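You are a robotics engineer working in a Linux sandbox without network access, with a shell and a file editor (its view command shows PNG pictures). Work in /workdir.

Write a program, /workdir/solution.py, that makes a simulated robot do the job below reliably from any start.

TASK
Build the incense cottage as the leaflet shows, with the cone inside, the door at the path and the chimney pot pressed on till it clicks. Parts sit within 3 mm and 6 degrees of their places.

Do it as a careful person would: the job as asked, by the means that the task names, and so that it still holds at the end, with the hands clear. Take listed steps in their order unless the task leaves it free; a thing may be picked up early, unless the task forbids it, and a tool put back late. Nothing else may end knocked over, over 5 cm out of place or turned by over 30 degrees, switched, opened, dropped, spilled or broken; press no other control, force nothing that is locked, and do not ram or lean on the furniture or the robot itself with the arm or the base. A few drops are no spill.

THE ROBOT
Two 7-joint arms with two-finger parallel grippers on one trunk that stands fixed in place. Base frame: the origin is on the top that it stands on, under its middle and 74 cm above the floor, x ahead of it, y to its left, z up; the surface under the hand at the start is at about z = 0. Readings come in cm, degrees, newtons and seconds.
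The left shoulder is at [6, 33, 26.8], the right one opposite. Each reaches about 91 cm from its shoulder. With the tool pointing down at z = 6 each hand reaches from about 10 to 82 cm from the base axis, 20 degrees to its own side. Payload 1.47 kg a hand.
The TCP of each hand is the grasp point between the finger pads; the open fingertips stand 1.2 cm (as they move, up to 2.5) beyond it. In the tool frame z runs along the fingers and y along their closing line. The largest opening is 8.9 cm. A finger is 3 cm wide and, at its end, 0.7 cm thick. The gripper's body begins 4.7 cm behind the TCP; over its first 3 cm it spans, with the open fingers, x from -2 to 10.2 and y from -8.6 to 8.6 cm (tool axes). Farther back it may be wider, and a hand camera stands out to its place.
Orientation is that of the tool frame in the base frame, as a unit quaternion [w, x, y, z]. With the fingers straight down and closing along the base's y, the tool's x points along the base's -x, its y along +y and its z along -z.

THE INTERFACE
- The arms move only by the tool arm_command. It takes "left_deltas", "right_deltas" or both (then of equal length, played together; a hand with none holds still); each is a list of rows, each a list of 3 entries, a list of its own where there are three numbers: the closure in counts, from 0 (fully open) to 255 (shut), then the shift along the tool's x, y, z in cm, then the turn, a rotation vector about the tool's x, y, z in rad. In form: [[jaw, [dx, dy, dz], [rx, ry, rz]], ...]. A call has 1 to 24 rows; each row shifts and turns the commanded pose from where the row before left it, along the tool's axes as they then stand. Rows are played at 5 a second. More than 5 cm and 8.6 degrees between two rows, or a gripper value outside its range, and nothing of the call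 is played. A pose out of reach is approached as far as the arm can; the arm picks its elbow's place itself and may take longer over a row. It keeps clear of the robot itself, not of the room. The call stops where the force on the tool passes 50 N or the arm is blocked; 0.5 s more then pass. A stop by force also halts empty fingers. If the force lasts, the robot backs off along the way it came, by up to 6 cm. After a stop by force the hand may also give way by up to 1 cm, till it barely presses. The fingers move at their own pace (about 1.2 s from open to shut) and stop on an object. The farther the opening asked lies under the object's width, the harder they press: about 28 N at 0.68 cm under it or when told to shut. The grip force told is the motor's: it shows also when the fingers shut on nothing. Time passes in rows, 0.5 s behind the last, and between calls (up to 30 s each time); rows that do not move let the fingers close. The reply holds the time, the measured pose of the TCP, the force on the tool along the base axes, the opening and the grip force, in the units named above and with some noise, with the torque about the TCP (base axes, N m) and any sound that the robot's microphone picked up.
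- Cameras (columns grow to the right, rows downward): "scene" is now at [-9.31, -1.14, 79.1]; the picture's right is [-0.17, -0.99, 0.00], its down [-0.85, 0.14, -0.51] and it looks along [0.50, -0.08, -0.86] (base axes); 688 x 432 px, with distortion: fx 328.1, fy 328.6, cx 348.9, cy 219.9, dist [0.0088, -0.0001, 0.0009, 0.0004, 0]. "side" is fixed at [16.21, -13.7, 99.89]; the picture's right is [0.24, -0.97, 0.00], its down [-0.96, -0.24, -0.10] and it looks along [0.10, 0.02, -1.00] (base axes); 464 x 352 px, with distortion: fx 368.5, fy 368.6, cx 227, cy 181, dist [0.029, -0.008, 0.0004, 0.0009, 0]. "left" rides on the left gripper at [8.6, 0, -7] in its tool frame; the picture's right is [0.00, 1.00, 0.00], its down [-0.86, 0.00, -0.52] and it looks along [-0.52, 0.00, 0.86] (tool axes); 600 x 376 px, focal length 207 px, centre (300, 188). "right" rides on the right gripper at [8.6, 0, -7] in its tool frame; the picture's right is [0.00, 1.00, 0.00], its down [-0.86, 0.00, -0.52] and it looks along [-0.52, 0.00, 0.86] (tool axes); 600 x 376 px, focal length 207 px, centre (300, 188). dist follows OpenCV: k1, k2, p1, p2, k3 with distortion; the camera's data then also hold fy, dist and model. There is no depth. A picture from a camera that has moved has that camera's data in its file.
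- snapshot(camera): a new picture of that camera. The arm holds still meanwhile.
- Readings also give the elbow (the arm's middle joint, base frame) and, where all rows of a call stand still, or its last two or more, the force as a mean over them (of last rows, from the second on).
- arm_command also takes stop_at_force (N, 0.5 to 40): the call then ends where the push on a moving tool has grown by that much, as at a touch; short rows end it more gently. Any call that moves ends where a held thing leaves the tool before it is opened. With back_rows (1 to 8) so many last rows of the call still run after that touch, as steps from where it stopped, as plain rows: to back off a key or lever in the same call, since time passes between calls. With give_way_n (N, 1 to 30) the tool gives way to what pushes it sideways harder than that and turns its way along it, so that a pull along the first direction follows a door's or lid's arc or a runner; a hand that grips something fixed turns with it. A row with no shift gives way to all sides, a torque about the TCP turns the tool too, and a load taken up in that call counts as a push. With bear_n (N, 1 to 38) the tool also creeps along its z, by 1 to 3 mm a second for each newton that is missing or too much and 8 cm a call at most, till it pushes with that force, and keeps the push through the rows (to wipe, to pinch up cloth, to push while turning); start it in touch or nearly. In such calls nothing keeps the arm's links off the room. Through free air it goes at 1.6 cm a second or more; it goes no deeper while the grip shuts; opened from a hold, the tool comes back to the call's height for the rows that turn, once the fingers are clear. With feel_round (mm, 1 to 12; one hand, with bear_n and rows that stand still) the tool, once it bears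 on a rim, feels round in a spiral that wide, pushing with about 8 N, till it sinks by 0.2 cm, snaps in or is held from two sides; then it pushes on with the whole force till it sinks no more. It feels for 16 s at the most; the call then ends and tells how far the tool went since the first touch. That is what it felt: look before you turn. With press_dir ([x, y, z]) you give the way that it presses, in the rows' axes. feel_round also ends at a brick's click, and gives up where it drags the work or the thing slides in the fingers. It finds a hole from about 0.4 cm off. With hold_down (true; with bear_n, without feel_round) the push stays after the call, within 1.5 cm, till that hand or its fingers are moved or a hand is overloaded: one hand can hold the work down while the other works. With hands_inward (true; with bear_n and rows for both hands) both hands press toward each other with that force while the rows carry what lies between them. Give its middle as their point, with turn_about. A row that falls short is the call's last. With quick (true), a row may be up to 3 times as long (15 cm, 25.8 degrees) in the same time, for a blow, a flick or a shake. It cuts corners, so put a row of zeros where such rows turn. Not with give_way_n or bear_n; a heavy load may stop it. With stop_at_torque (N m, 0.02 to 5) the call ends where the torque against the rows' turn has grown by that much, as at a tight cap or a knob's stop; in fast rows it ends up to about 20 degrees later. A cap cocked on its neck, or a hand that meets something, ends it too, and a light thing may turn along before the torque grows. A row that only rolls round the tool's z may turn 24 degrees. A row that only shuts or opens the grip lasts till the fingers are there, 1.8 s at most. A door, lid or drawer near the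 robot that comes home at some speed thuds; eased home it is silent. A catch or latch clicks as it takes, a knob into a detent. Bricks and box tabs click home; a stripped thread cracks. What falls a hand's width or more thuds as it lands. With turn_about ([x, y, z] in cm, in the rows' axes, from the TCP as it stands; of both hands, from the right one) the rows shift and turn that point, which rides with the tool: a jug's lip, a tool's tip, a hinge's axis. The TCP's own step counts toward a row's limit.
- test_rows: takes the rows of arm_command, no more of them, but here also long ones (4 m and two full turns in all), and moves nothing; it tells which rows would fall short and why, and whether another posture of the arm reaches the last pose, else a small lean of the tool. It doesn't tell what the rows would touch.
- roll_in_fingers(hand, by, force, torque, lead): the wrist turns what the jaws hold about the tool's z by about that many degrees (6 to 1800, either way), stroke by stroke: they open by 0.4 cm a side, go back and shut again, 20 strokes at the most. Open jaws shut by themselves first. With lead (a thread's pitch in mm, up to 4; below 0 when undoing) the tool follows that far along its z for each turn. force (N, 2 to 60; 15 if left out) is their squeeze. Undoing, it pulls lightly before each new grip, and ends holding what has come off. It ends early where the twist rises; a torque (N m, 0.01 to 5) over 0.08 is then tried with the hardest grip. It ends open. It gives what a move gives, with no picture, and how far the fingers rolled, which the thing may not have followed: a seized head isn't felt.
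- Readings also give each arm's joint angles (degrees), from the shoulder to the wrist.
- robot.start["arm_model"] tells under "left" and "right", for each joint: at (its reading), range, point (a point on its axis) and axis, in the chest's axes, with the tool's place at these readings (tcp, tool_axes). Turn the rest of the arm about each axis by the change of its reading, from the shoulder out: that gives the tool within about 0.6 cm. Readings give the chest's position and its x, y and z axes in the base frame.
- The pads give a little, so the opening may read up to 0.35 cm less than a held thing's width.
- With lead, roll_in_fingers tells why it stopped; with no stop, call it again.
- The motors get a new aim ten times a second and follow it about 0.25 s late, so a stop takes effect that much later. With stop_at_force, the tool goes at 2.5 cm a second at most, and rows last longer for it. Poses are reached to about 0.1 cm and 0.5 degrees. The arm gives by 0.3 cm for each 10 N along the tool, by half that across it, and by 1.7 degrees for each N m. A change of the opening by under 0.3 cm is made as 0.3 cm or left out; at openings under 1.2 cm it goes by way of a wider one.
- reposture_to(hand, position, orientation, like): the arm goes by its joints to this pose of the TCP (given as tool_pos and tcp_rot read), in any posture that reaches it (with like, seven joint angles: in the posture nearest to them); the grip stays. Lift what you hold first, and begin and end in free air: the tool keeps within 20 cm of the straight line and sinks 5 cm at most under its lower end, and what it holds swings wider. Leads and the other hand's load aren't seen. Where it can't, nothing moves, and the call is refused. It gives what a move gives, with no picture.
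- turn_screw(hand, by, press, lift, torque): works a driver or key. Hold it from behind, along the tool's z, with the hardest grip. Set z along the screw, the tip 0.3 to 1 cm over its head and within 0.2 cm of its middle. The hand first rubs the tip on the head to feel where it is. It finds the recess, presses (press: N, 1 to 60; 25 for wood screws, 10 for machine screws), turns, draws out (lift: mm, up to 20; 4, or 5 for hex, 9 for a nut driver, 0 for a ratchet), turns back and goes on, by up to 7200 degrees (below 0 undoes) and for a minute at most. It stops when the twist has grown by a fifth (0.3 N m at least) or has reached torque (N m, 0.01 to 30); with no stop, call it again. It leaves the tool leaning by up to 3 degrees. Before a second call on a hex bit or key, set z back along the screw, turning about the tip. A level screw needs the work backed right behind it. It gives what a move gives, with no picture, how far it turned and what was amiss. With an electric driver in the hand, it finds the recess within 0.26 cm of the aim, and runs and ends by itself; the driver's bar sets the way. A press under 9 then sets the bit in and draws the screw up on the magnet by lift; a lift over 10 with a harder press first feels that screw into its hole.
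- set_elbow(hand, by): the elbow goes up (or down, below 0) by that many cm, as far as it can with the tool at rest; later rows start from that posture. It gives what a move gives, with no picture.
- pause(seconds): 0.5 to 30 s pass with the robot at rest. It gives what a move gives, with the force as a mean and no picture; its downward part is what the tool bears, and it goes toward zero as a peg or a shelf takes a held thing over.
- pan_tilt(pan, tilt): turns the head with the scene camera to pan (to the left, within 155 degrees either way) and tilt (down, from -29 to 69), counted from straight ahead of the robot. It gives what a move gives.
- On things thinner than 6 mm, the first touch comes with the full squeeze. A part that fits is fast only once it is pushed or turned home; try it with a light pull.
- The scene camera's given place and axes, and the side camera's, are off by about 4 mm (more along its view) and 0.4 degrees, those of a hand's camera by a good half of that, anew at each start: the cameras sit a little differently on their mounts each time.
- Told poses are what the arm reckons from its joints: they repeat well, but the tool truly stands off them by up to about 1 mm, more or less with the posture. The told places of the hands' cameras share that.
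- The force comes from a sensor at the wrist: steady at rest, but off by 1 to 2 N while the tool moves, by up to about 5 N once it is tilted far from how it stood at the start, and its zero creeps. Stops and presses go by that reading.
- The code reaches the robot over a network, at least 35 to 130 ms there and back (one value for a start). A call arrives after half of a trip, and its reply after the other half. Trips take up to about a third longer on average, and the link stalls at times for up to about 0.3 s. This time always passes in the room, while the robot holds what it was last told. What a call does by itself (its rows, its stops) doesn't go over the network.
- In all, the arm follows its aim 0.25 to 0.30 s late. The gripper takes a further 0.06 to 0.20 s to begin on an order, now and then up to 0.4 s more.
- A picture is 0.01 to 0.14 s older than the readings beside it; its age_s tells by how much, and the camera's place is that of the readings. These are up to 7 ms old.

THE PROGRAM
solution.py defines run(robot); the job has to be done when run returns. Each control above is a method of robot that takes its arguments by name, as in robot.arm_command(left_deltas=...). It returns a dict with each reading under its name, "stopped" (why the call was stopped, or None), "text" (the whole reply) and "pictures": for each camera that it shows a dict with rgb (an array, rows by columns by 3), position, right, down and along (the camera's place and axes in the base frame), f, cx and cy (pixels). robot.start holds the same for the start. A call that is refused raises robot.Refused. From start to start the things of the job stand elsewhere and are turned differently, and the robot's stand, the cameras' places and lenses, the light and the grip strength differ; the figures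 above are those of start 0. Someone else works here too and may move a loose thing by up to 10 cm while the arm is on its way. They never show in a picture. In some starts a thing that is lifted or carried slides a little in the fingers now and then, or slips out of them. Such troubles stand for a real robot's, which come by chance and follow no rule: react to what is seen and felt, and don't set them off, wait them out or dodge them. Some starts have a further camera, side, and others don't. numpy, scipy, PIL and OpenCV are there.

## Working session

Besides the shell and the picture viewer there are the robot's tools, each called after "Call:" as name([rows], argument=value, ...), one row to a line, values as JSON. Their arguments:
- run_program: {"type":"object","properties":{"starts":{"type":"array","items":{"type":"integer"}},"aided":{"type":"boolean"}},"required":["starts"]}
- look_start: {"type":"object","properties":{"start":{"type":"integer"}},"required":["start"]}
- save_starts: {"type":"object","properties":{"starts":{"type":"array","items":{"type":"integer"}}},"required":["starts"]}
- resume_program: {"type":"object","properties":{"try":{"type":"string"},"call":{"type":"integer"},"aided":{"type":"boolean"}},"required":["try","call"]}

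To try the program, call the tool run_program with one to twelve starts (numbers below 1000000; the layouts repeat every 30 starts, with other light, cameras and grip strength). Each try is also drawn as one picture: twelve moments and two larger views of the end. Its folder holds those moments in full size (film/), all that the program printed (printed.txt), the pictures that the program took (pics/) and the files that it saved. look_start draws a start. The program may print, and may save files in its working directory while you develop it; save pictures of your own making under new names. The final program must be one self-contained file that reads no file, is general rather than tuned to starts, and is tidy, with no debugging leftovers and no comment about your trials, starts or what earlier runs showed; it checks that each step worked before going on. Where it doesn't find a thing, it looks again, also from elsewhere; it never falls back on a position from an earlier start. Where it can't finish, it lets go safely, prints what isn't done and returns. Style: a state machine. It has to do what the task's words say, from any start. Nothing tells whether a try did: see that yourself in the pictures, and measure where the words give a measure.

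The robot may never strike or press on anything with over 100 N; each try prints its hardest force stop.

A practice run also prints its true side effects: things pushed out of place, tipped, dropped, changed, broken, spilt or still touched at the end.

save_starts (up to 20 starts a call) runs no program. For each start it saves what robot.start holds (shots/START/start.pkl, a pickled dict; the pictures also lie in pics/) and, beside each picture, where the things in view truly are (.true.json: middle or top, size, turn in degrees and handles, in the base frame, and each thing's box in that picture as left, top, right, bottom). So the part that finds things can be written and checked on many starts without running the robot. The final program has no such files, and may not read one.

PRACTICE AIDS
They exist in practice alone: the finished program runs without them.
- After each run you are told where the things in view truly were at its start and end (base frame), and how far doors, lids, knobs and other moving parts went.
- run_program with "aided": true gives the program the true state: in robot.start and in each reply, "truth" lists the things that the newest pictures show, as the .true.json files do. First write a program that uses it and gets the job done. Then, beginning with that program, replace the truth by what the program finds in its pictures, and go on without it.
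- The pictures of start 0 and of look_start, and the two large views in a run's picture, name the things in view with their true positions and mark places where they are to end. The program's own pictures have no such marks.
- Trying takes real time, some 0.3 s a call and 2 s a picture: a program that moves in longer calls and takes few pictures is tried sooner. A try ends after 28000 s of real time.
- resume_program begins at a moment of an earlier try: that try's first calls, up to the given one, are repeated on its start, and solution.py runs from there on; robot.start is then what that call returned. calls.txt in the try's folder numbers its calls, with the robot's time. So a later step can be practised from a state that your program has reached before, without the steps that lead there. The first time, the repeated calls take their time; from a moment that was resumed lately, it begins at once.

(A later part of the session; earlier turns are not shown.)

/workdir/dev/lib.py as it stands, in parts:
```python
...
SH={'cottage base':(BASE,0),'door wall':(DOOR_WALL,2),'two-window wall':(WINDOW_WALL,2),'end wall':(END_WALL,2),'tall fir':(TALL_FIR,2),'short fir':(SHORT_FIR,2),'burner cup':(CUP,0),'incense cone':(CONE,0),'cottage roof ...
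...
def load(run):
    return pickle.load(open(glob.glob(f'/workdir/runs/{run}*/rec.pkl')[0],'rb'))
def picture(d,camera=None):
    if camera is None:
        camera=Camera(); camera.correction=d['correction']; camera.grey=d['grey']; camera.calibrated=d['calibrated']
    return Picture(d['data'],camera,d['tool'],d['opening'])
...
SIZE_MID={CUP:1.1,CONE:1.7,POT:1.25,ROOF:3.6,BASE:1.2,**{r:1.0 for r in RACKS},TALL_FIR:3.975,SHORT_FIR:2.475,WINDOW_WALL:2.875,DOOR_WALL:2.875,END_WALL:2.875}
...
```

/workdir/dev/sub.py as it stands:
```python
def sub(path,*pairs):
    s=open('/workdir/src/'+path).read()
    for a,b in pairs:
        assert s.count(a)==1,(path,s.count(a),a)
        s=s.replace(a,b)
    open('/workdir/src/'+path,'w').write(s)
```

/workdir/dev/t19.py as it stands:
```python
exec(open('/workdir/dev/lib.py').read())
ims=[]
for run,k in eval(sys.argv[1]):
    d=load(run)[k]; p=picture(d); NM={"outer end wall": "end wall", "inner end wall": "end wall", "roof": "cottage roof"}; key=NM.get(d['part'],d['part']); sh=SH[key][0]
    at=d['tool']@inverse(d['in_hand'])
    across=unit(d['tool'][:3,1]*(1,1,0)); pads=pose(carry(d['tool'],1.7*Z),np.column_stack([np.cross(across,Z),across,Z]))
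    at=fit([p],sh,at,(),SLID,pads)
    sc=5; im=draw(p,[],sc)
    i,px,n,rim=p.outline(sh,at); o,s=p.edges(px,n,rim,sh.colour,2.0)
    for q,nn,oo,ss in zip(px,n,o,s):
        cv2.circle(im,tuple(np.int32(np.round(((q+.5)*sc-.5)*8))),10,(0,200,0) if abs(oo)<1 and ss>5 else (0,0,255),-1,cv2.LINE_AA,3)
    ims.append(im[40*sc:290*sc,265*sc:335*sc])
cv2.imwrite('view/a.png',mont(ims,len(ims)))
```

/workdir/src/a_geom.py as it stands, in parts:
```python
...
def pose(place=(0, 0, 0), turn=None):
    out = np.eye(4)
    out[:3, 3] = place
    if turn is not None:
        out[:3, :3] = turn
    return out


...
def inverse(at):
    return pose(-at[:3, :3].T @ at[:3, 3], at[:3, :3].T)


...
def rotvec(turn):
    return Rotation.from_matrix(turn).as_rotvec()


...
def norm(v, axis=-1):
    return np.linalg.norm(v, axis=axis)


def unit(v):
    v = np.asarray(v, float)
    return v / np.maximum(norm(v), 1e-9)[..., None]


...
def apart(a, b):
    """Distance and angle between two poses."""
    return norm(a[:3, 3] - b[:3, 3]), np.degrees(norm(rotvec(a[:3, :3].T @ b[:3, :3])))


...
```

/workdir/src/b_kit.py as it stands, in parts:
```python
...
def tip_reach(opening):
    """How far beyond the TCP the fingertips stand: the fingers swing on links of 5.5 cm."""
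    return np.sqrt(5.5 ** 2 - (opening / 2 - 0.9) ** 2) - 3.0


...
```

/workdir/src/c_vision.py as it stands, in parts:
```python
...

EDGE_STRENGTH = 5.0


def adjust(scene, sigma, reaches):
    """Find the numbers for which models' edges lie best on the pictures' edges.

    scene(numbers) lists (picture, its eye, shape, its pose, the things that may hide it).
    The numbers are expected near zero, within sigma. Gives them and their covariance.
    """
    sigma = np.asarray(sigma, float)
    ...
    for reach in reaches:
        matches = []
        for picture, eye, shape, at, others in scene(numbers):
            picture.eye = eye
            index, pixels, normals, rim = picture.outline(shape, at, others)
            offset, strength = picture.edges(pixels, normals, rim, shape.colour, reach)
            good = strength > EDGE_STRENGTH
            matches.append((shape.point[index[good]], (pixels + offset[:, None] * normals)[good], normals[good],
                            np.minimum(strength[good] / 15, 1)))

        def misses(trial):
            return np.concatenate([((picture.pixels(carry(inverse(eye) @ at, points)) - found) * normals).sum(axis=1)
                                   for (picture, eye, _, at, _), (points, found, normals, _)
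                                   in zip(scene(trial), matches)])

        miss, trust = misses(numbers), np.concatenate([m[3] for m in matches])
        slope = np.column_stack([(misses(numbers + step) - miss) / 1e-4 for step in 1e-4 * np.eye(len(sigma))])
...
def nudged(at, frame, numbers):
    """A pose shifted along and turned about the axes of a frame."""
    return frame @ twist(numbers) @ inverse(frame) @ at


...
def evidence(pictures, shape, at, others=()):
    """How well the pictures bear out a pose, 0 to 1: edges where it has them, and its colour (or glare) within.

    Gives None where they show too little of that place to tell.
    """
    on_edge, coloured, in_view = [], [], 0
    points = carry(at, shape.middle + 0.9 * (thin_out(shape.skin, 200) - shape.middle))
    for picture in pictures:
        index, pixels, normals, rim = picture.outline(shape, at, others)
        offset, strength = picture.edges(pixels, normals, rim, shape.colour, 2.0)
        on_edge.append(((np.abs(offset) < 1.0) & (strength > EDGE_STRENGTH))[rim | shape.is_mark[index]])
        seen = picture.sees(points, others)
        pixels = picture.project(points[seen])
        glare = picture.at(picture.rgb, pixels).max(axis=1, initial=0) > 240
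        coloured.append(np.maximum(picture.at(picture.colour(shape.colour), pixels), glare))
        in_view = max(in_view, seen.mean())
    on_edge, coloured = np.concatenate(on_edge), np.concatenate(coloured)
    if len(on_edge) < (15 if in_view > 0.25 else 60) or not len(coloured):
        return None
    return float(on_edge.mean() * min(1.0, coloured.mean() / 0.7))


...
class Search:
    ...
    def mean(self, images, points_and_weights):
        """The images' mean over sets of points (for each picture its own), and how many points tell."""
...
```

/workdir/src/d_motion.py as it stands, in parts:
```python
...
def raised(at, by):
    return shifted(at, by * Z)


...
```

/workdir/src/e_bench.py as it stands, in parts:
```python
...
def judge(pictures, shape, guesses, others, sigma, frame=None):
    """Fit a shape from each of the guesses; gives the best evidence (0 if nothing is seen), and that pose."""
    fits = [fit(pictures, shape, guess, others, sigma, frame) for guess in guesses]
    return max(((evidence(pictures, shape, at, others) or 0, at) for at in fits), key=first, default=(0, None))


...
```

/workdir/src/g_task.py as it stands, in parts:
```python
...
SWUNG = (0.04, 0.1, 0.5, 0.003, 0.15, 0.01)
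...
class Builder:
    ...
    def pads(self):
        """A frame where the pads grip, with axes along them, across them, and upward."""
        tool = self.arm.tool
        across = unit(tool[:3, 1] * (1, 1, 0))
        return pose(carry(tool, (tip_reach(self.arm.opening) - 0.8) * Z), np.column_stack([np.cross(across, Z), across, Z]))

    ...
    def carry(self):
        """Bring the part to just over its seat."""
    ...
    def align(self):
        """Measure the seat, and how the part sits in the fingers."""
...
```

View /workdir/view/a.png

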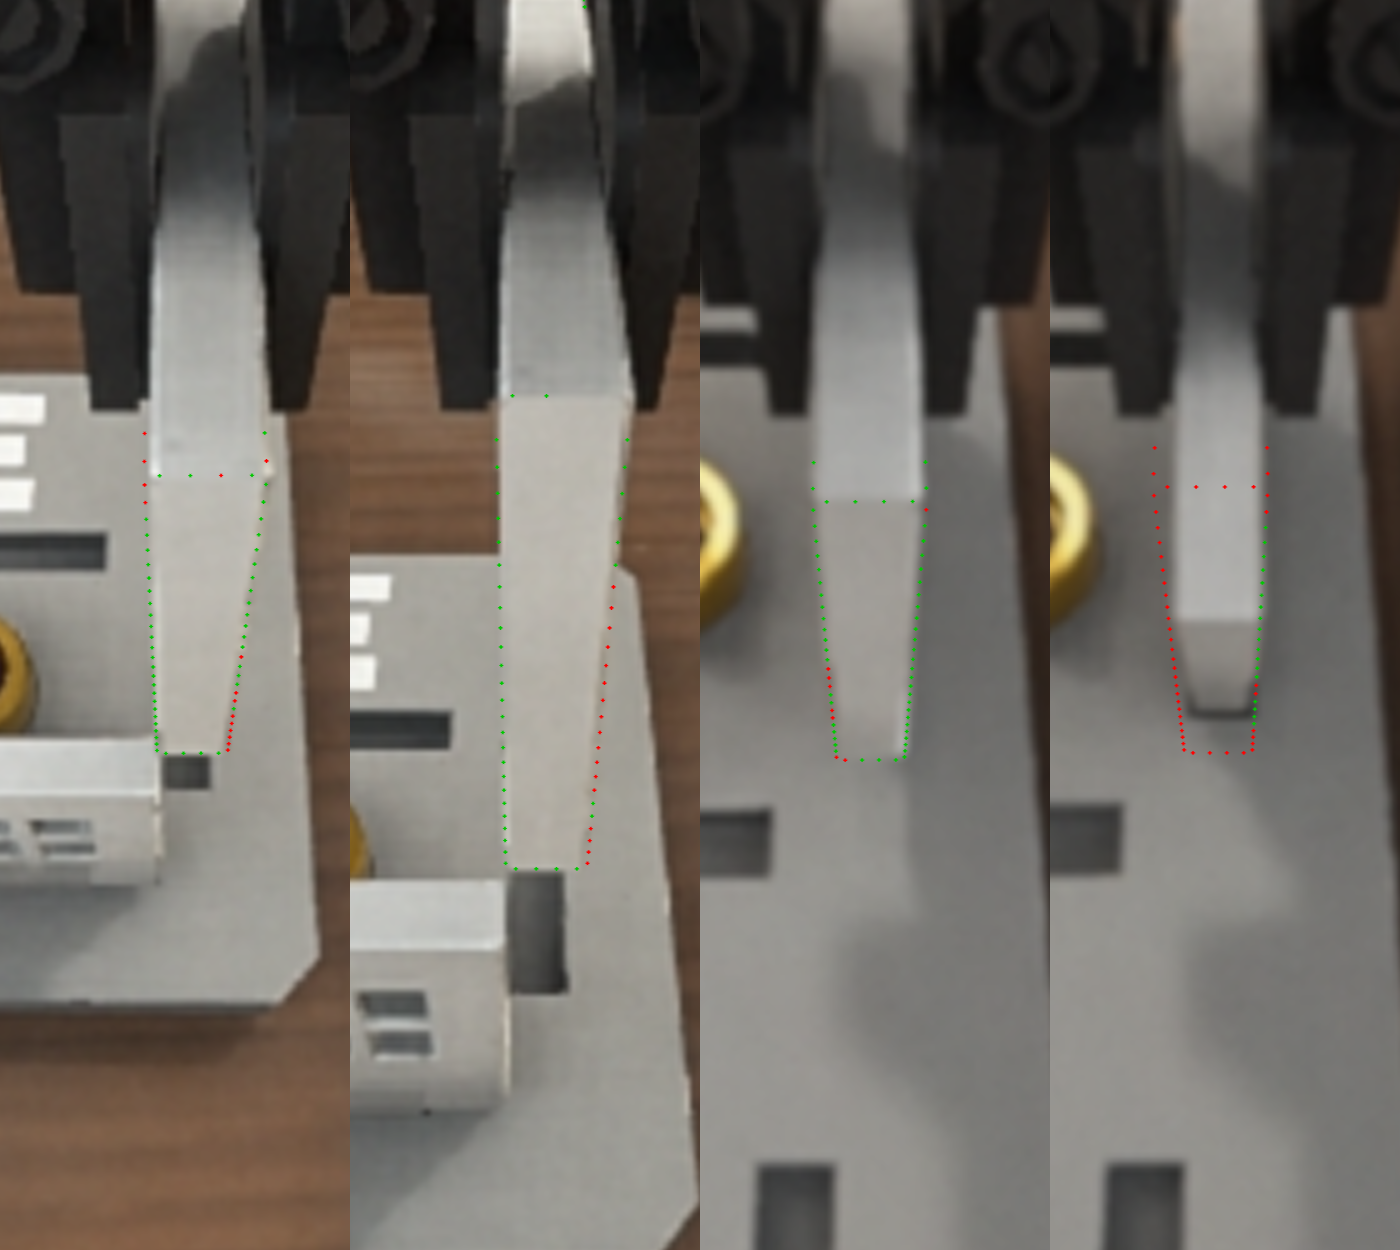

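```bash
cd /workdir && sed -i 's/ims.append(im\[40\*sc:290\*sc,265\*sc:335\*sc\])/m=cv2.resize(p.covered,None,fx=sc,fy=sc,interpolation=0); im[cv2.morphologyEx(m,cv2.MORPH_GRADIENT,np.ones((2,2)))>0]=(255,120,0); c=p.project(carry(at,sh.corners[sh.corners[:,2]>sh.corners[:,2].max()-0.01])); [cv2.circle(im,tuple(np.int32((q+.5)*sc)),4,(0,255,255),1) for q in c]; ims.append(im[190*sc:376*sc,270*sc:330*sc])/' dev/t19.py && python3 dev/t19.py "[('020_start4',25),('020_start4',35),('020_start20',37),('020_start20',23),('020_start4',20)]"
```

```text
(no output)
```

View /workdir/view/a.png

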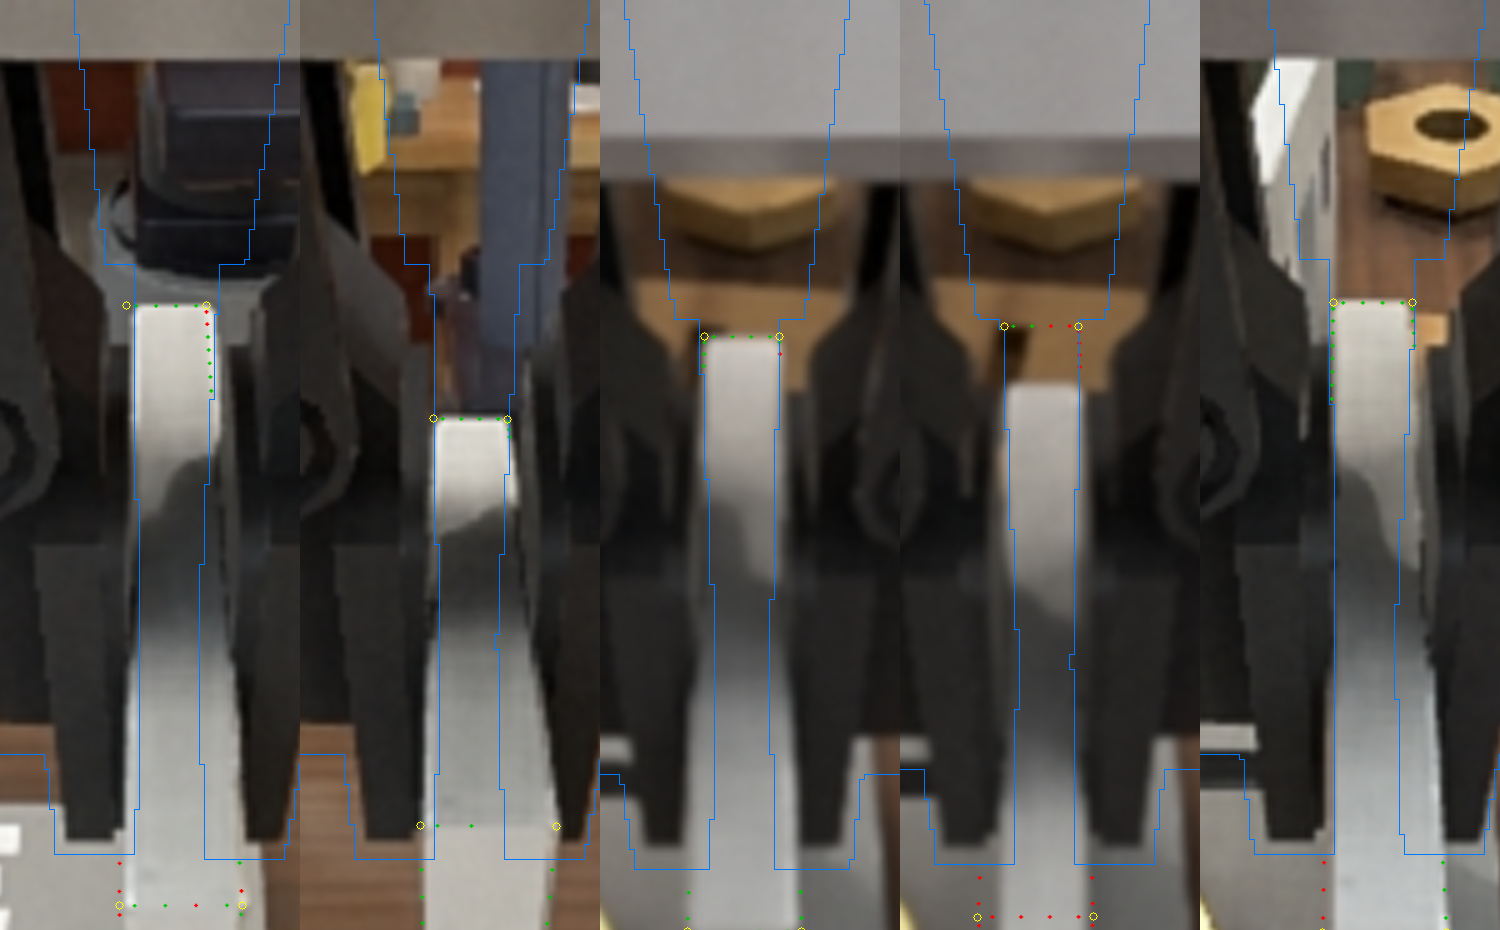

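```bash
cd /workdir && cat > dev/mk_align.py <<'E'
exec(open('/workdir/dev/lib.py').read())
import gc
NM={"outer end wall": "end wall", "inner end wall": "end wall", "roof": "cottage roof"}
out=[]
for f in sorted(sum([glob.glob('/workdir/runs/%s*/rec.pkl'%r) for r in sys.argv[1:]],[])):
    R=pickle.load(open(f,'rb')); g=None
    for a,d in zip(R,R[1:]):
        if d['state']=='align' and a['state']=='take': g=d['in_hand']; n=0
        if d['state']!='align' or not d.get('truth') or g is None: continue
        n+=1
        if n>2: continue
        key=NM.get(d['part'],d['part']); at=d['tool']@inverse(g)
        t=sorted([t for t in d['truth'] if t['name']==key],key=lambda t:norm(np.array(t['centre'])-at[:3,3]))[0]
        out.append((f.split('/')[-2],key,{k:d[k] for k in('data','tool','opening','correction','grey','calibrated')},at,t))
    del R; gc.collect()
pickle.dump(out,open('/workdir/dev/align.pkl','wb')); print(len(out))
E
python3 dev/mk_align.py 016 017 020
python3 - <<'E'
exec(open('/workdir/dev/sub.py').read())
sub('c_vision.py',
('''EDGE_STRENGTH = 5.0

''','''EDGE_STRENGTH = 5.0


def votes(normals):
    """Weights for edge points, 1 on average, such that the edges of each direction count alike."""
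    weights = 1 / (3 + ((normals @ normals.T) ** 8).sum(axis=1))
    return weights * len(weights) / max(weights.sum(), 1e-9)

'''),
('np.minimum(strength[good] / 15, 1)))','(votes(normals) * np.minimum(strength / 15, 1))[good]))'),
('''    on_edge, coloured, in_view = [], [], 0
''','''    on_edge, weights, coloured, in_view = [], [], [], 0
'''),
('''        on_edge.append(((np.abs(offset) < 1.0) & (strength > EDGE_STRENGTH))[rim | shape.is_mark[index]])
''','''        on_edge.append((np.abs(offset) < 1.0) & (strength > EDGE_STRENGTH))
        weights.append(votes(normals) * np.where(rim | shape.is_mark[index] | on_edge[-1], 1, 0.3))
'''),
('return float(on_edge.mean() * min(','return float(np.average(on_edge, weights=np.concatenate(weights)) * min('))
E
cat > dev/t17.py <<'E'
exec(open('/workdir/dev/lib.py').read())
A=pickle.load(open('/workdir/dev/align.pkl','rb'))
SLID=(0.003,0.1,0.5,0.01,0.001,0.015); SWUNG=eval(sys.argv[1])
for run,key,d,at,t in A:
    sh=SH[key][0]; p=picture(d); across=unit(d['tool'][:3,1]*(1,1,0)); pads=pose(carry(d['tool'],(tip_reach(d['opening'])-0.8)*Z),np.column_stack([np.cross(across,Z),across,Z])); ax=pads[:3,:3]
    tr=ax.T@(t['centre']-carry(at,SIZE_MID[sh]*Z))
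    out='%s %-10s true %.2f %.2f t%d |'%(run,key[:10],tr[0],tr[2],t['tilt'])
    slides=[raised(at,-z) for z in(0,0.35,0.7,1.1,1.5)]; swings=[nudged(a,pads,(0,0,0,0,an,0)) for a in slides[::2] for an in(-.3,0,.3)]; res=[]
    for g,s in((slides,SLID),(swings,SWUNG)):
        sc,h=judge([p],sh,g,(),s,pads); v=ax.T@(carry(h,SIZE_MID[sh]*Z)-carry(at,SIZE_MID[sh]*Z)); an=np.degrees(ax.T@rotvec(h[:3,:3]@at[:3,:3].T))[1]
        out+=' %.2f (%.2f %.2f %.0f)'%(sc,v[0],v[2],an); res.append((sc,v,an))
    if res[1][0]>res[0][0]+0.06 or t['tilt']>2 or abs(res[0][1][2]-tr[2])>0.15 or res[0][0]<0.75: print(out)
E
python3 dev/t17.py "(0.15,0.1,0.5,0.01,0.15,0.015)"
```

```text
85
016_start8 door wall  true -0.05 -0.09 t0 | 0.80 (-0.00 -0.06 -0) 0.87 (-0.04 0.01 -0)
016_start8 cottage ro true 0.11 -1.15 t0 | 0.80 (0.00 -1.09 0) 0.92 (0.09 -1.17 -0)
016_start8 short fir  true 0.02 -0.25 t1 | 0.88 (0.00 -0.21 -0) 0.95 (-0.01 -0.27 2)
016_start8 tall fir   true -0.54 0.53 t15 | 0.61 (-0.00 0.07 0) 0.97 (-0.37 0.49 16)
016_start9 incense co true -0.09 0.02 t5 | 0.91 (0.00 -0.05 -0) 0.95 (0.09 -0.05 6)
017_start10 two-window true -0.16 -0.02 t0 | 0.91 (0.00 -0.34 -0) 0.92 (0.27 -0.34 -5)
017_start10 cottage ro true 0.05 -0.65 t0 | 0.83 (0.00 -0.59 -0) 0.93 (0.07 -0.64 -0)
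017_start4 two-window true -0.09 -1.60 t0 | 0.80 (-0.00 -1.59 -0) 0.91 (-0.10 -1.54 -0)
020_start16 end wall   true -0.06 -0.01 t0 | 0.88 (-0.00 -0.20 0) 0.88 (-0.09 0.01 0)
020_start16 door wall  true -0.16 0.20 t0 | 0.80 (-0.00 -0.30 -0) 0.91 (-0.13 0.16 0)
020_start16 door wall  true -0.18 0.17 t0 | 0.90 (-0.00 -0.30 0) 0.90 (-0.15 0.19 0)
020_start20 incense co true -0.05 0.09 t0 | 0.71 (0.00 0.00 -0) 0.73 (0.05 -0.01 -2)
020_start20 two-window true 0.63 -1.32 t13 | 0.42 (0.00 -0.63 -0) 0.93 (0.72 -1.35 -13)
020_start20 two-window true 0.70 -1.73 t7 | 0.44 (0.00 -0.72 0) 0.88 (0.76 -1.75 -8)
020_start20 cottage ro true 0.09 -0.99 t0 | 0.80 (0.00 -0.98 -0) 0.93 (0.08 -1.03 -0)
020_start4 end wall   true 0.01 0.05 t1 | 0.81 (-0.00 0.04 -0) 0.87 (0.51 -1.35 -7)
020_start4 end wall   true 0.05 0.05 t0 | 0.79 (-0.00 0.15 0) 0.89 (-0.06 0.18 0)
020_start9 two-window true 0.02 -0.02 t0 | 0.82 (0.00 -0.24 -0) 0.97 (-0.06 0.05 -0)
```

```bash
cd /workdir && cat > dev/t17.py <<'E'
exec(open('/workdir/dev/lib.py').read())
A=pickle.load(open('/workdir/dev/align.pkl','rb'))
SW=(0.15,0.1,0.5,0.01,0.15,0.015)
VAR={'fixed':(0.003,0.1,0.5,0.01,0.001,0.015),'x.02':(0.02,0.1,0.3,0.01,0.001,0.015),'x.06':(0.06,0.1,0.3,0.01,0.001,0.015),'x.06r':(0.06,0.1,0.3,0.01,0.006,0.015)}
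E_=collections.defaultdict(list)
for run,key,d,at,t in A:
    sh=SH[key][0]; p=picture(d); across=unit(d['tool'][:3,1]*(1,1,0)); pads=pose(carry(d['tool'],(tip_reach(d['opening'])-0.8)*Z),np.column_stack([np.cross(across,Z),across,Z])); ax=pads[:3,:3]
    tr=ax.T@(t['centre']-carry(at,SIZE_MID[sh]*Z))
    slides=[raised(at,-z) for z in(0,0.35,0.7,1.1,1.5,2.0)]; swings=[nudged(a,pads,(0,0,0,0,an,0)) for a in slides[::2] for an in(-.3,0,.3)]
    def rate(g,s):
        sc,h=judge([p],sh,[g],(),s,pads); dist,an=apart(h,at); return sc-0.06*dist-0.012*an,sc,ax.T@(carry(h,SIZE_MID[sh]*Z)-carry(at,SIZE_MID[sh]*Z)),an
    sw=max((rate(g,SW) for g in swings),key=first)
    for name,s in VAR.items():
        b=max([rate(g,s) for g in slides]+[(sw[0]-0.06,*sw[1:])],key=first)
        e=b[2]-tr; kind='wall' if 'wall' in key else 'fir' if 'fir' in key else key
        E_[kind,name].append((e[0],e[2]))
        if name=='x.06' and (abs(e[0])>0.15 or abs(e[2])>0.2 or abs(b[3]-t['tilt'])>2.5): print(run,key,'true',tr.round(2),t['tilt'],'fit %.2f'%b[1],b[2].round(2),round(b[3]))
for (k,n),v in sorted(E_.items()): v=np.array(v); print(k,n,len(v),'mean',v.mean(0).round(2),'rms',np.sqrt((v**2).mean(0)).round(2),'max',np.abs(v).max(0).round(2))
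E
time python3 dev/t17.py
```

```text
016_start8 tall fir true [-0.54  0.06  0.53] 15 fit 0.97 [-0.37 -0.05  0.49] 16
016_start9 incense cone true [-0.09 -0.16  0.02] 5 fit 0.91 [ 0.02 -0.05 -0.05] 0
017_start4 burner cup true [ 0.17 -0.04 -0.09] 0 fit 0.91 [ 0.01 -0.06  0.  ] 0
020_start4 end wall true [0.05 0.05 0.05] 0 fit 0.93 [ 0.12  0.08 -0.29] 0
burner cup fixed 12 mean [-0.06  0.03] rms [0.1  0.06] max [0.17 0.11]
burner cup x.02 12 mean [-0.06  0.02] rms [0.09 0.06] max [0.16 0.11]
burner cup x.06 12 mean [-0.06  0.02] rms [0.09 0.05] max [0.16 0.1 ]
burner cup x.06r 12 mean [-0.06  0.02] rms [0.09 0.05] max [0.16 0.1 ]
chimney pot fixed 4 mean [-0.02  0.02] rms [0.06 0.04] max [0.08 0.06]
chimney pot x.02 4 mean [-0.02  0.02] rms [0.06 0.04] max [0.08 0.06]
chimney pot x.06 4 mean [-0.03  0.03] rms [0.06 0.05] max [0.09 0.08]
chimney pot x.06r 4 mean [-0.03  0.03] rms [0.06 0.05] max [0.09 0.08]
cottage roof fixed 7 mean [-0.02  0.01] rms [0.05 0.04] max [0.1  0.08]
cottage roof x.02 7 mean [-0.02  0.01] rms [0.05 0.03] max [0.08 0.04]
cottage roof x.06 7 mean [-0.01 -0.01] rms [0.05 0.04] max [0.09 0.06]
cottage roof x.06r 7 mean [-0.01 -0.01] rms [0.05 0.03] max [0.09 0.05]
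fir fixed 9 mean [ 0.03 -0.02] rms [0.07 0.06] max [0.17 0.12]
fir x.02 9 mean [ 0.03 -0.02] rms [0.07 0.06] max [0.17 0.12]
fir x.06 9 mean [ 0.03 -0.02] rms [0.07 0.05] max [0.17 0.13]
fir x.06r 9 mean [ 0.03 -0.02] rms [0.07 0.05] max [0.17 0.13]
incense cone fixed 14 mean [ 0.06 -0.02] rms [0.08 0.05] max [0.15 0.09]
incense cone x.02 14 mean [ 0.06 -0.02] rms [0.08 0.05] max [0.15 0.09]
incense cone x.06 14 mean [ 0.06 -0.03] rms [0.08 0.05] max [0.14 0.1 ]
incense cone x.06r 14 mean [ 0.06 -0.03] rms [0.08 0.05] max [0.14 0.1 ]
wall fixed 39 mean [ 0.03 -0.01] rms [0.07 0.12] max [0.18 0.47]
wall x.02 39 mean [0.02 0.02] rms [0.05 0.06] max [0.14 0.17]
wall x.06 39 mean [0.01 0.02] rms [0.06 0.08] max [0.11 0.34]
wall x.06r 39 mean [0.01 0.01] rms [0.06 0.09] max [0.11 0.35]
real	0m37.374s
user	0m37.099s
sys	0m0.251s
```

```bash
cd /workdir && sed -n '/plan door/,$p' runs/020_start16/log.txt | grep -vE "refit base|^#|in hand" | cut -c1-120 | head -40; sed -n '/plan burner/,/plan incense/p' runs/020_start16/log.txt | grep -E "option|other arm|^#.*(plan|change)|SHORT|TAKE" | cut -c1-100 | head -60
```

```text
    option right 3.4 base tilts 0 0 rolls 186.0 45.0 True
    picture 53 ([15.4, 1.6, 4.9], -99.0, 0, 'in tool', [-0.01, 0.12, 10.39])
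    refit door wall 0.96 [ 0.05 -0.03  0.  ] 0.5
    picture 54 ([15.4, 1.6, 4.9], -99.0, 0, 'in tool', [0.11, -0.06, 3.36])
    refit door wall 0.96 [-0.03 -0.06 -0.01] 0.1
    gripped 0.87 [-1.2, -0.5, -0.2] [-0.03  -0.048  0.023]
    picture 55 ([26.4, -15.2, 14.1], 87.0, 0, 'in tool', [0.13, -0.02, 3.33])
    insert True short 6.13 [ 0.07 -0.05  6.13] []
    picture 56 ([26.3, -15.2, 14.4], 87.0, 0, 'in tool', [0.15, 0.0, 3.36])
    insert False short -0.65 [-0.03 -0.02 -0.65] []
    picture 57 ([26.3, -15.1, 5.3], 86.0, 0, 'in tool', [0.14, 0.08, 3.6])
    over seat 0.89 [0.   0.09 0.5 ]
    picture 58 ([26.3, -15.1, 14.6], 86.0, 0, 'in tool', [0.14, 0.08, 3.61])
    insert True short 6.35 [-0.04 -0.03  6.35] []
    picture 59 ([26.3, -15.3, 14.2], 86.0, 0, 'in tool', [0.08, 0.02, 3.58])
    insert True short 6.33 [ 0.04 -0.02  6.33] []
    picture 60 ([26.2, -15.1, 14.1], 87.0, 0, 'in tool', [0.06, 0.04, 3.62])
    insert True short 6.38 [0.05 0.   6.38] []
    picture 61 ([26.5, -15.2, 14.1], 87.0, 0, 'in tool', [0.11, -0.02, 3.65])
    insert True short 6.04 [-0.06 -0.03  6.04] []
    picture 62 ([26.4, -14.9, 14.4], 86.0, 0, 'in tool', [0.16, -0.03, 3.64])
    insert True short 6.48 [ 0.04 -0.04  6.48] []
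    picture 63 ([26.3, -15.5, 14.0], 87.0, 0, 'in tool', [0.05, -0.03, 3.61])
    insert True short 5.88 [ 0.04 -0.07  5.88] []
    picture 64 ([26.4, -14.7, 14.6], 86.0, 0, 'in tool', [0.09, 0.0, 3.59])
    insert True short 6.51 [0.07 0.02 6.51] []
#5 56s/85/25 plan burner cup right
    other arm 9.9
#6 56s/86/25 change_hands burner cup right
#9 117s/119/26 plan burner cup left
    option left 9.9 base tilts 30 30 rolls 302.0 277.0 False
    option left 11.1 base tilts 30 30 rolls 326.0 277.0 False
    option left 11.6 base tilts 30 30 rolls 281.0 277.0 False
    option left 13.1 base tilts 30 30 rolls 261.0 277.0 False
    option left 15.6 base tilts 45 45 rolls 117.0 71.0 False
    option left 16.2 base tilts 45 45 rolls 142.0 71.0 False
    option left 16.2 base tilts 45 45 rolls 95.0 71.0 False
    option left 17.4 base tilts 45 45 rolls 322.0 292.0 False
    option left 17.7 base tilts 45 45 rolls 75.0 71.0 False
    option left 20.7 base tilts 45 45 rolls 169.0 71.0 False
    other arm 23.3
#10 117s/132/27 change_hands burner cup left
#12 132s/138/27 plan burner cup right
    option right 23.3 base tilts 30 30 rolls 188.0 187.0 True
    SHORT 5.09 0.1
    SHORT 7.11 0.1
    TAKE FAILED fell short None
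    SHORT 3.59 0.1
    SHORT 12.73 0.1
#17 164s/158/29 plan burner cup right
    option right 25.3 base tilts 30 30 rolls 172.0 113.0 False
    option right 28.0 base tilts 30 30 rolls 163.0 95.0 False
    option right 32.6 base tilts 45 45 rolls 193.0 199.0 False
    option right 33.1 base tilts 30 30 rolls 180.0 187.0 True
    SHORT 4.97 0.2
    SHORT 6.97 0.2
    TAKE FAILED fell short None
    SHORT 3.47 0.2
#22 195s/179/31 plan burner cup right
    option right 34.2 base tilts 45 45 rolls 6.0 74.0 True
    SHORT 4.3 0.1
    SHORT 6.33 0.1
    TAKE FAILED fell short None
    SHORT 2.79 0.1
#27 224s/197/32 plan burner cup right
    other arm 33.4
#28 224s/198/32 change_hands burner cup right
#30 236s/203/32 plan burner cup left
    option left 33.4 base tilts 30 30 rolls 351.0 277.0 False
    option left 34.1 base tilts 30 30 rolls 261.0 277.0 False
    option left 38.9 base tilts 45 45 rolls 76.0 71.0 False
    option left 42.8 base tilts 45 45 rolls 170.0 71.0 False
    option left 44.6 base tilts 45 45 rolls 350.0 292.0 False
    other arm 43.6
#31 236s/209/33 change_hands burner cup left
#33 238s/209/33 plan burner cup right
    option right 43.6 base tilts 45 45 rolls 193.0 199.0 False
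    option right 32.8 table tilts 45 45 rolls 6.0 231.0 True
#42 283s/250/37 plan burner cup right
    option right 0.0 base tilts 0 0 rolls 130.0 230.0 True
#51 309s/271/38 plan incense cone right
```

```bash
cd /workdir && sed -n '/plan incense/,$p' runs/020_start9/log.txt | grep -E "option|other arm|^#.*(plan|change|survey|examine|approach)|SHORT|TAKE|refit (burner|outer|inner|incense)|fallen|picture (2[6-9]|3[0-2]) " | cut -c1-110 | head -75; sed -n '/change_hands incense/,/approach incense/p' runs/020_start20/log.txt | cut -c1-110 | head -30
```

```text
#14 115s/133/31 plan incense cone right
    other arm 2.5
#15 115s/135/33 change_hands incense cone right
#18 154s/156/33 plan incense cone left
    option left 2.5 burner cup tilts 15 15 rolls 243.0 69.0 False
    option left 2.6 burner cup tilts 15 15 rolls 262.0 69.0 False
    option left 2.7 burner cup tilts 0 0 rolls 208.0 102.0 False
    option left 2.7 burner cup tilts 15 15 rolls 63.0 249.0 False
    option left 2.9 burner cup tilts 15 15 rolls 282.0 69.0 False
    option left 3.5 burner cup tilts 15 15 rolls 303.0 69.0 False
    option left 4.4 burner cup tilts 15 15 rolls 211.0 249.0 False
    option left 4.8 burner cup tilts 15 15 rolls 167.0 249.0 False
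    option left 4.9 burner cup tilts 0 0 rolls 268.0 162.0 False
    option left 5.2 burner cup tilts 15 15 rolls 325.0 69.0 False
    other arm 13.3
#19 154s/168/36 change_hands incense cone left
#21 169s/174/36 plan incense cone right
    other arm 8.7
#22 169s/176/38 change_hands incense cone right
#24 172s/178/38 plan incense cone left
    option left 8.7 burner cup tilts 15 15 rolls 53.0 69.0 False
    option left 9.1 burner cup tilts 0 0 rolls 28.0 282.0 False
    option left 9.9 burner cup tilts 15 15 rolls 31.0 69.0 False
    option left 12.4 burner cup tilts 15 15 rolls 25.0 249.0 False
    option left 12.7 burner cup tilts 15 15 rolls 63.0 249.0 False
    option left 13.0 burner cup tilts 30 30 rolls 35.0 268.0 False
    option left 13.5 burner cup tilts 30 30 rolls 96.0 88.0 False
    option left 13.9 burner cup tilts 30 30 rolls 58.0 268.0 False
    option left 14.1 burner cup tilts 30 30 rolls 117.0 88.0 False
    option left 14.8 burner cup tilts 15 15 rolls 167.0 249.0 False
    other arm 13.3
#25 172s/196/41 change_hands incense cone left
#27 177s/196/41 plan incense cone right
    option right 13.3 burner cup tilts 30 30 rolls 195.0 186.0 True
#28 177s/199/43 approach incense cone right
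    refit incense cone 1.0 [-0.03  0.15  0.  ] 1.6
    refit incense cone 0.93 [0.01 0.05 0.06] 1.4
    refit burner cup 0.77 [0.09 0.09 0.  ] 0.3
#36 213s/223/44 plan two-window wall right
    option right 11.1 base tilts 0 0 rolls 206.0 51.0 True
#37 213s/224/44 approach two-window wall right
    picture 26 ([39.3, -7.8, 5.3], 89.0, 0, 'in tool', [0.01, -0.15, 8.59])
    picture 27 ([39.3, -7.8, 5.3], 89.0, 0, 'in tool', [3.07, -0.07, 10.95])
#46 249s/256/45 plan outer end wall right
    option right 6.8 base tilts 0 0 rolls 207.0 133.0 True
#47 249s/256/45 approach outer end wall right
    picture 28 ([32.8, -31.5, 4.9], -82.0, 0, 'in tool', [-43.41, 3.41, 10.22])
    refit outer end wall 0 [ 0.05 -0.57 -0.  ] 1.2
#48 255s/260/46 survey outer end wall right
    picture 29 ([32.8, -31.5, 4.9], -82.0, 0, 'in tool', [-7.17, 19.4, 28.25])
    picture 30 ([32.8, -31.5, 4.9], -82.0, 0, 'in tool', [-6.09, -3.83, 28.12])
    picture 31 ([32.8, -31.5, 4.9], -82.0, 0, 'in tool', [-26.22, 29.54, 28.1])
    refit burner cup 0.37 [ 0.03  0.02 -0.  ] 2.2
    refit inner end wall 0.92 [0.03 0.02 0.09] 0.1
    refit outer end wall 0.85 [0.01 0.   0.03] 0.0
    fallen burner cup 0.34 (array([41.9, 23.9,  2.8]), 90)
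    fallen incense cone 0.62 (array([35.7, -7.8,  4.8]), 4)
    picture 32 ([32.8, -31.5, 4.9], -82.0, 0, 'in tool', [9.09, 2.8, 28.1])
    refit incense cone 0.63 [-0.02  0.02 -0.02] 2.1
    refit outer end wall 0.85 [-0.01 -0.02 -0.01] 0.7
    refit inner end wall 0.92 [-0.05 -0.05 -0.07] 0.3
    fallen burner cup 0.66 (array([42.6, 34.1, 14.9]), 18)
#50 303s/319/78 examine burner cup right
#51 303s/325/78 plan burner cup right
    other arm 6.1
#52 303s/329/82 change_hands burner cup right
#54 330s/335/82 examine burner cup left
    fallen burner cup 0 (array([42.6, 33.9, 14.6]), 27)
#55 347s/347/83 survey burner cup left
    refit incense cone 0.55 [0.24 0.14 0.38] 5.0
    refit outer end wall 0.91 [0.26 0.21 0.01] 0.2
    refit inner end wall 0.91 [0.18 0.19 0.13] 0.4
    fallen burner cup 0 False
    refit incense cone 0.51 [-0.04 -0.05 -0.  ] 11.9
    refit outer end wall 0.87 [-0.16 -0.14 -0.09] 0.1
#15 125s/131/27 change_hands incense cone right
#16 134s/135/27 calibrate incense cone left
    SHORT 16.78 0.4
    TRAVEL FAILED fell short 16.78003502434365 0.37152728834094306
    picture 13 ([19.3, -28.5, 1.7], -128.0, 0, 'in tool', [-6.95, 7.69, 15.32])
    picture 14 ([19.3, -28.5, 1.7], -128.0, 0, 'in tool', [9.78, 10.6, 15.33])
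    picture 15 ([19.3, -28.5, 1.7], -128.0, 0, 'in tool', [14.22, -5.72, 15.28])
    calibrated left [-0.18   0.169  0.014  0.002  0.001  0.001] [161. 158. 153.] 1.0
#17 160s/150/27 choose incense cone left
#18 160s/150/27 plan incense cone left
    option left 0.4 burner cup tilts 0 0 rolls 165.0 74.0 False
    option left 0.4 burner cup tilts 0 0 rolls 245.0 154.0 True
#19 160s/153/29 approach incense cone left
```

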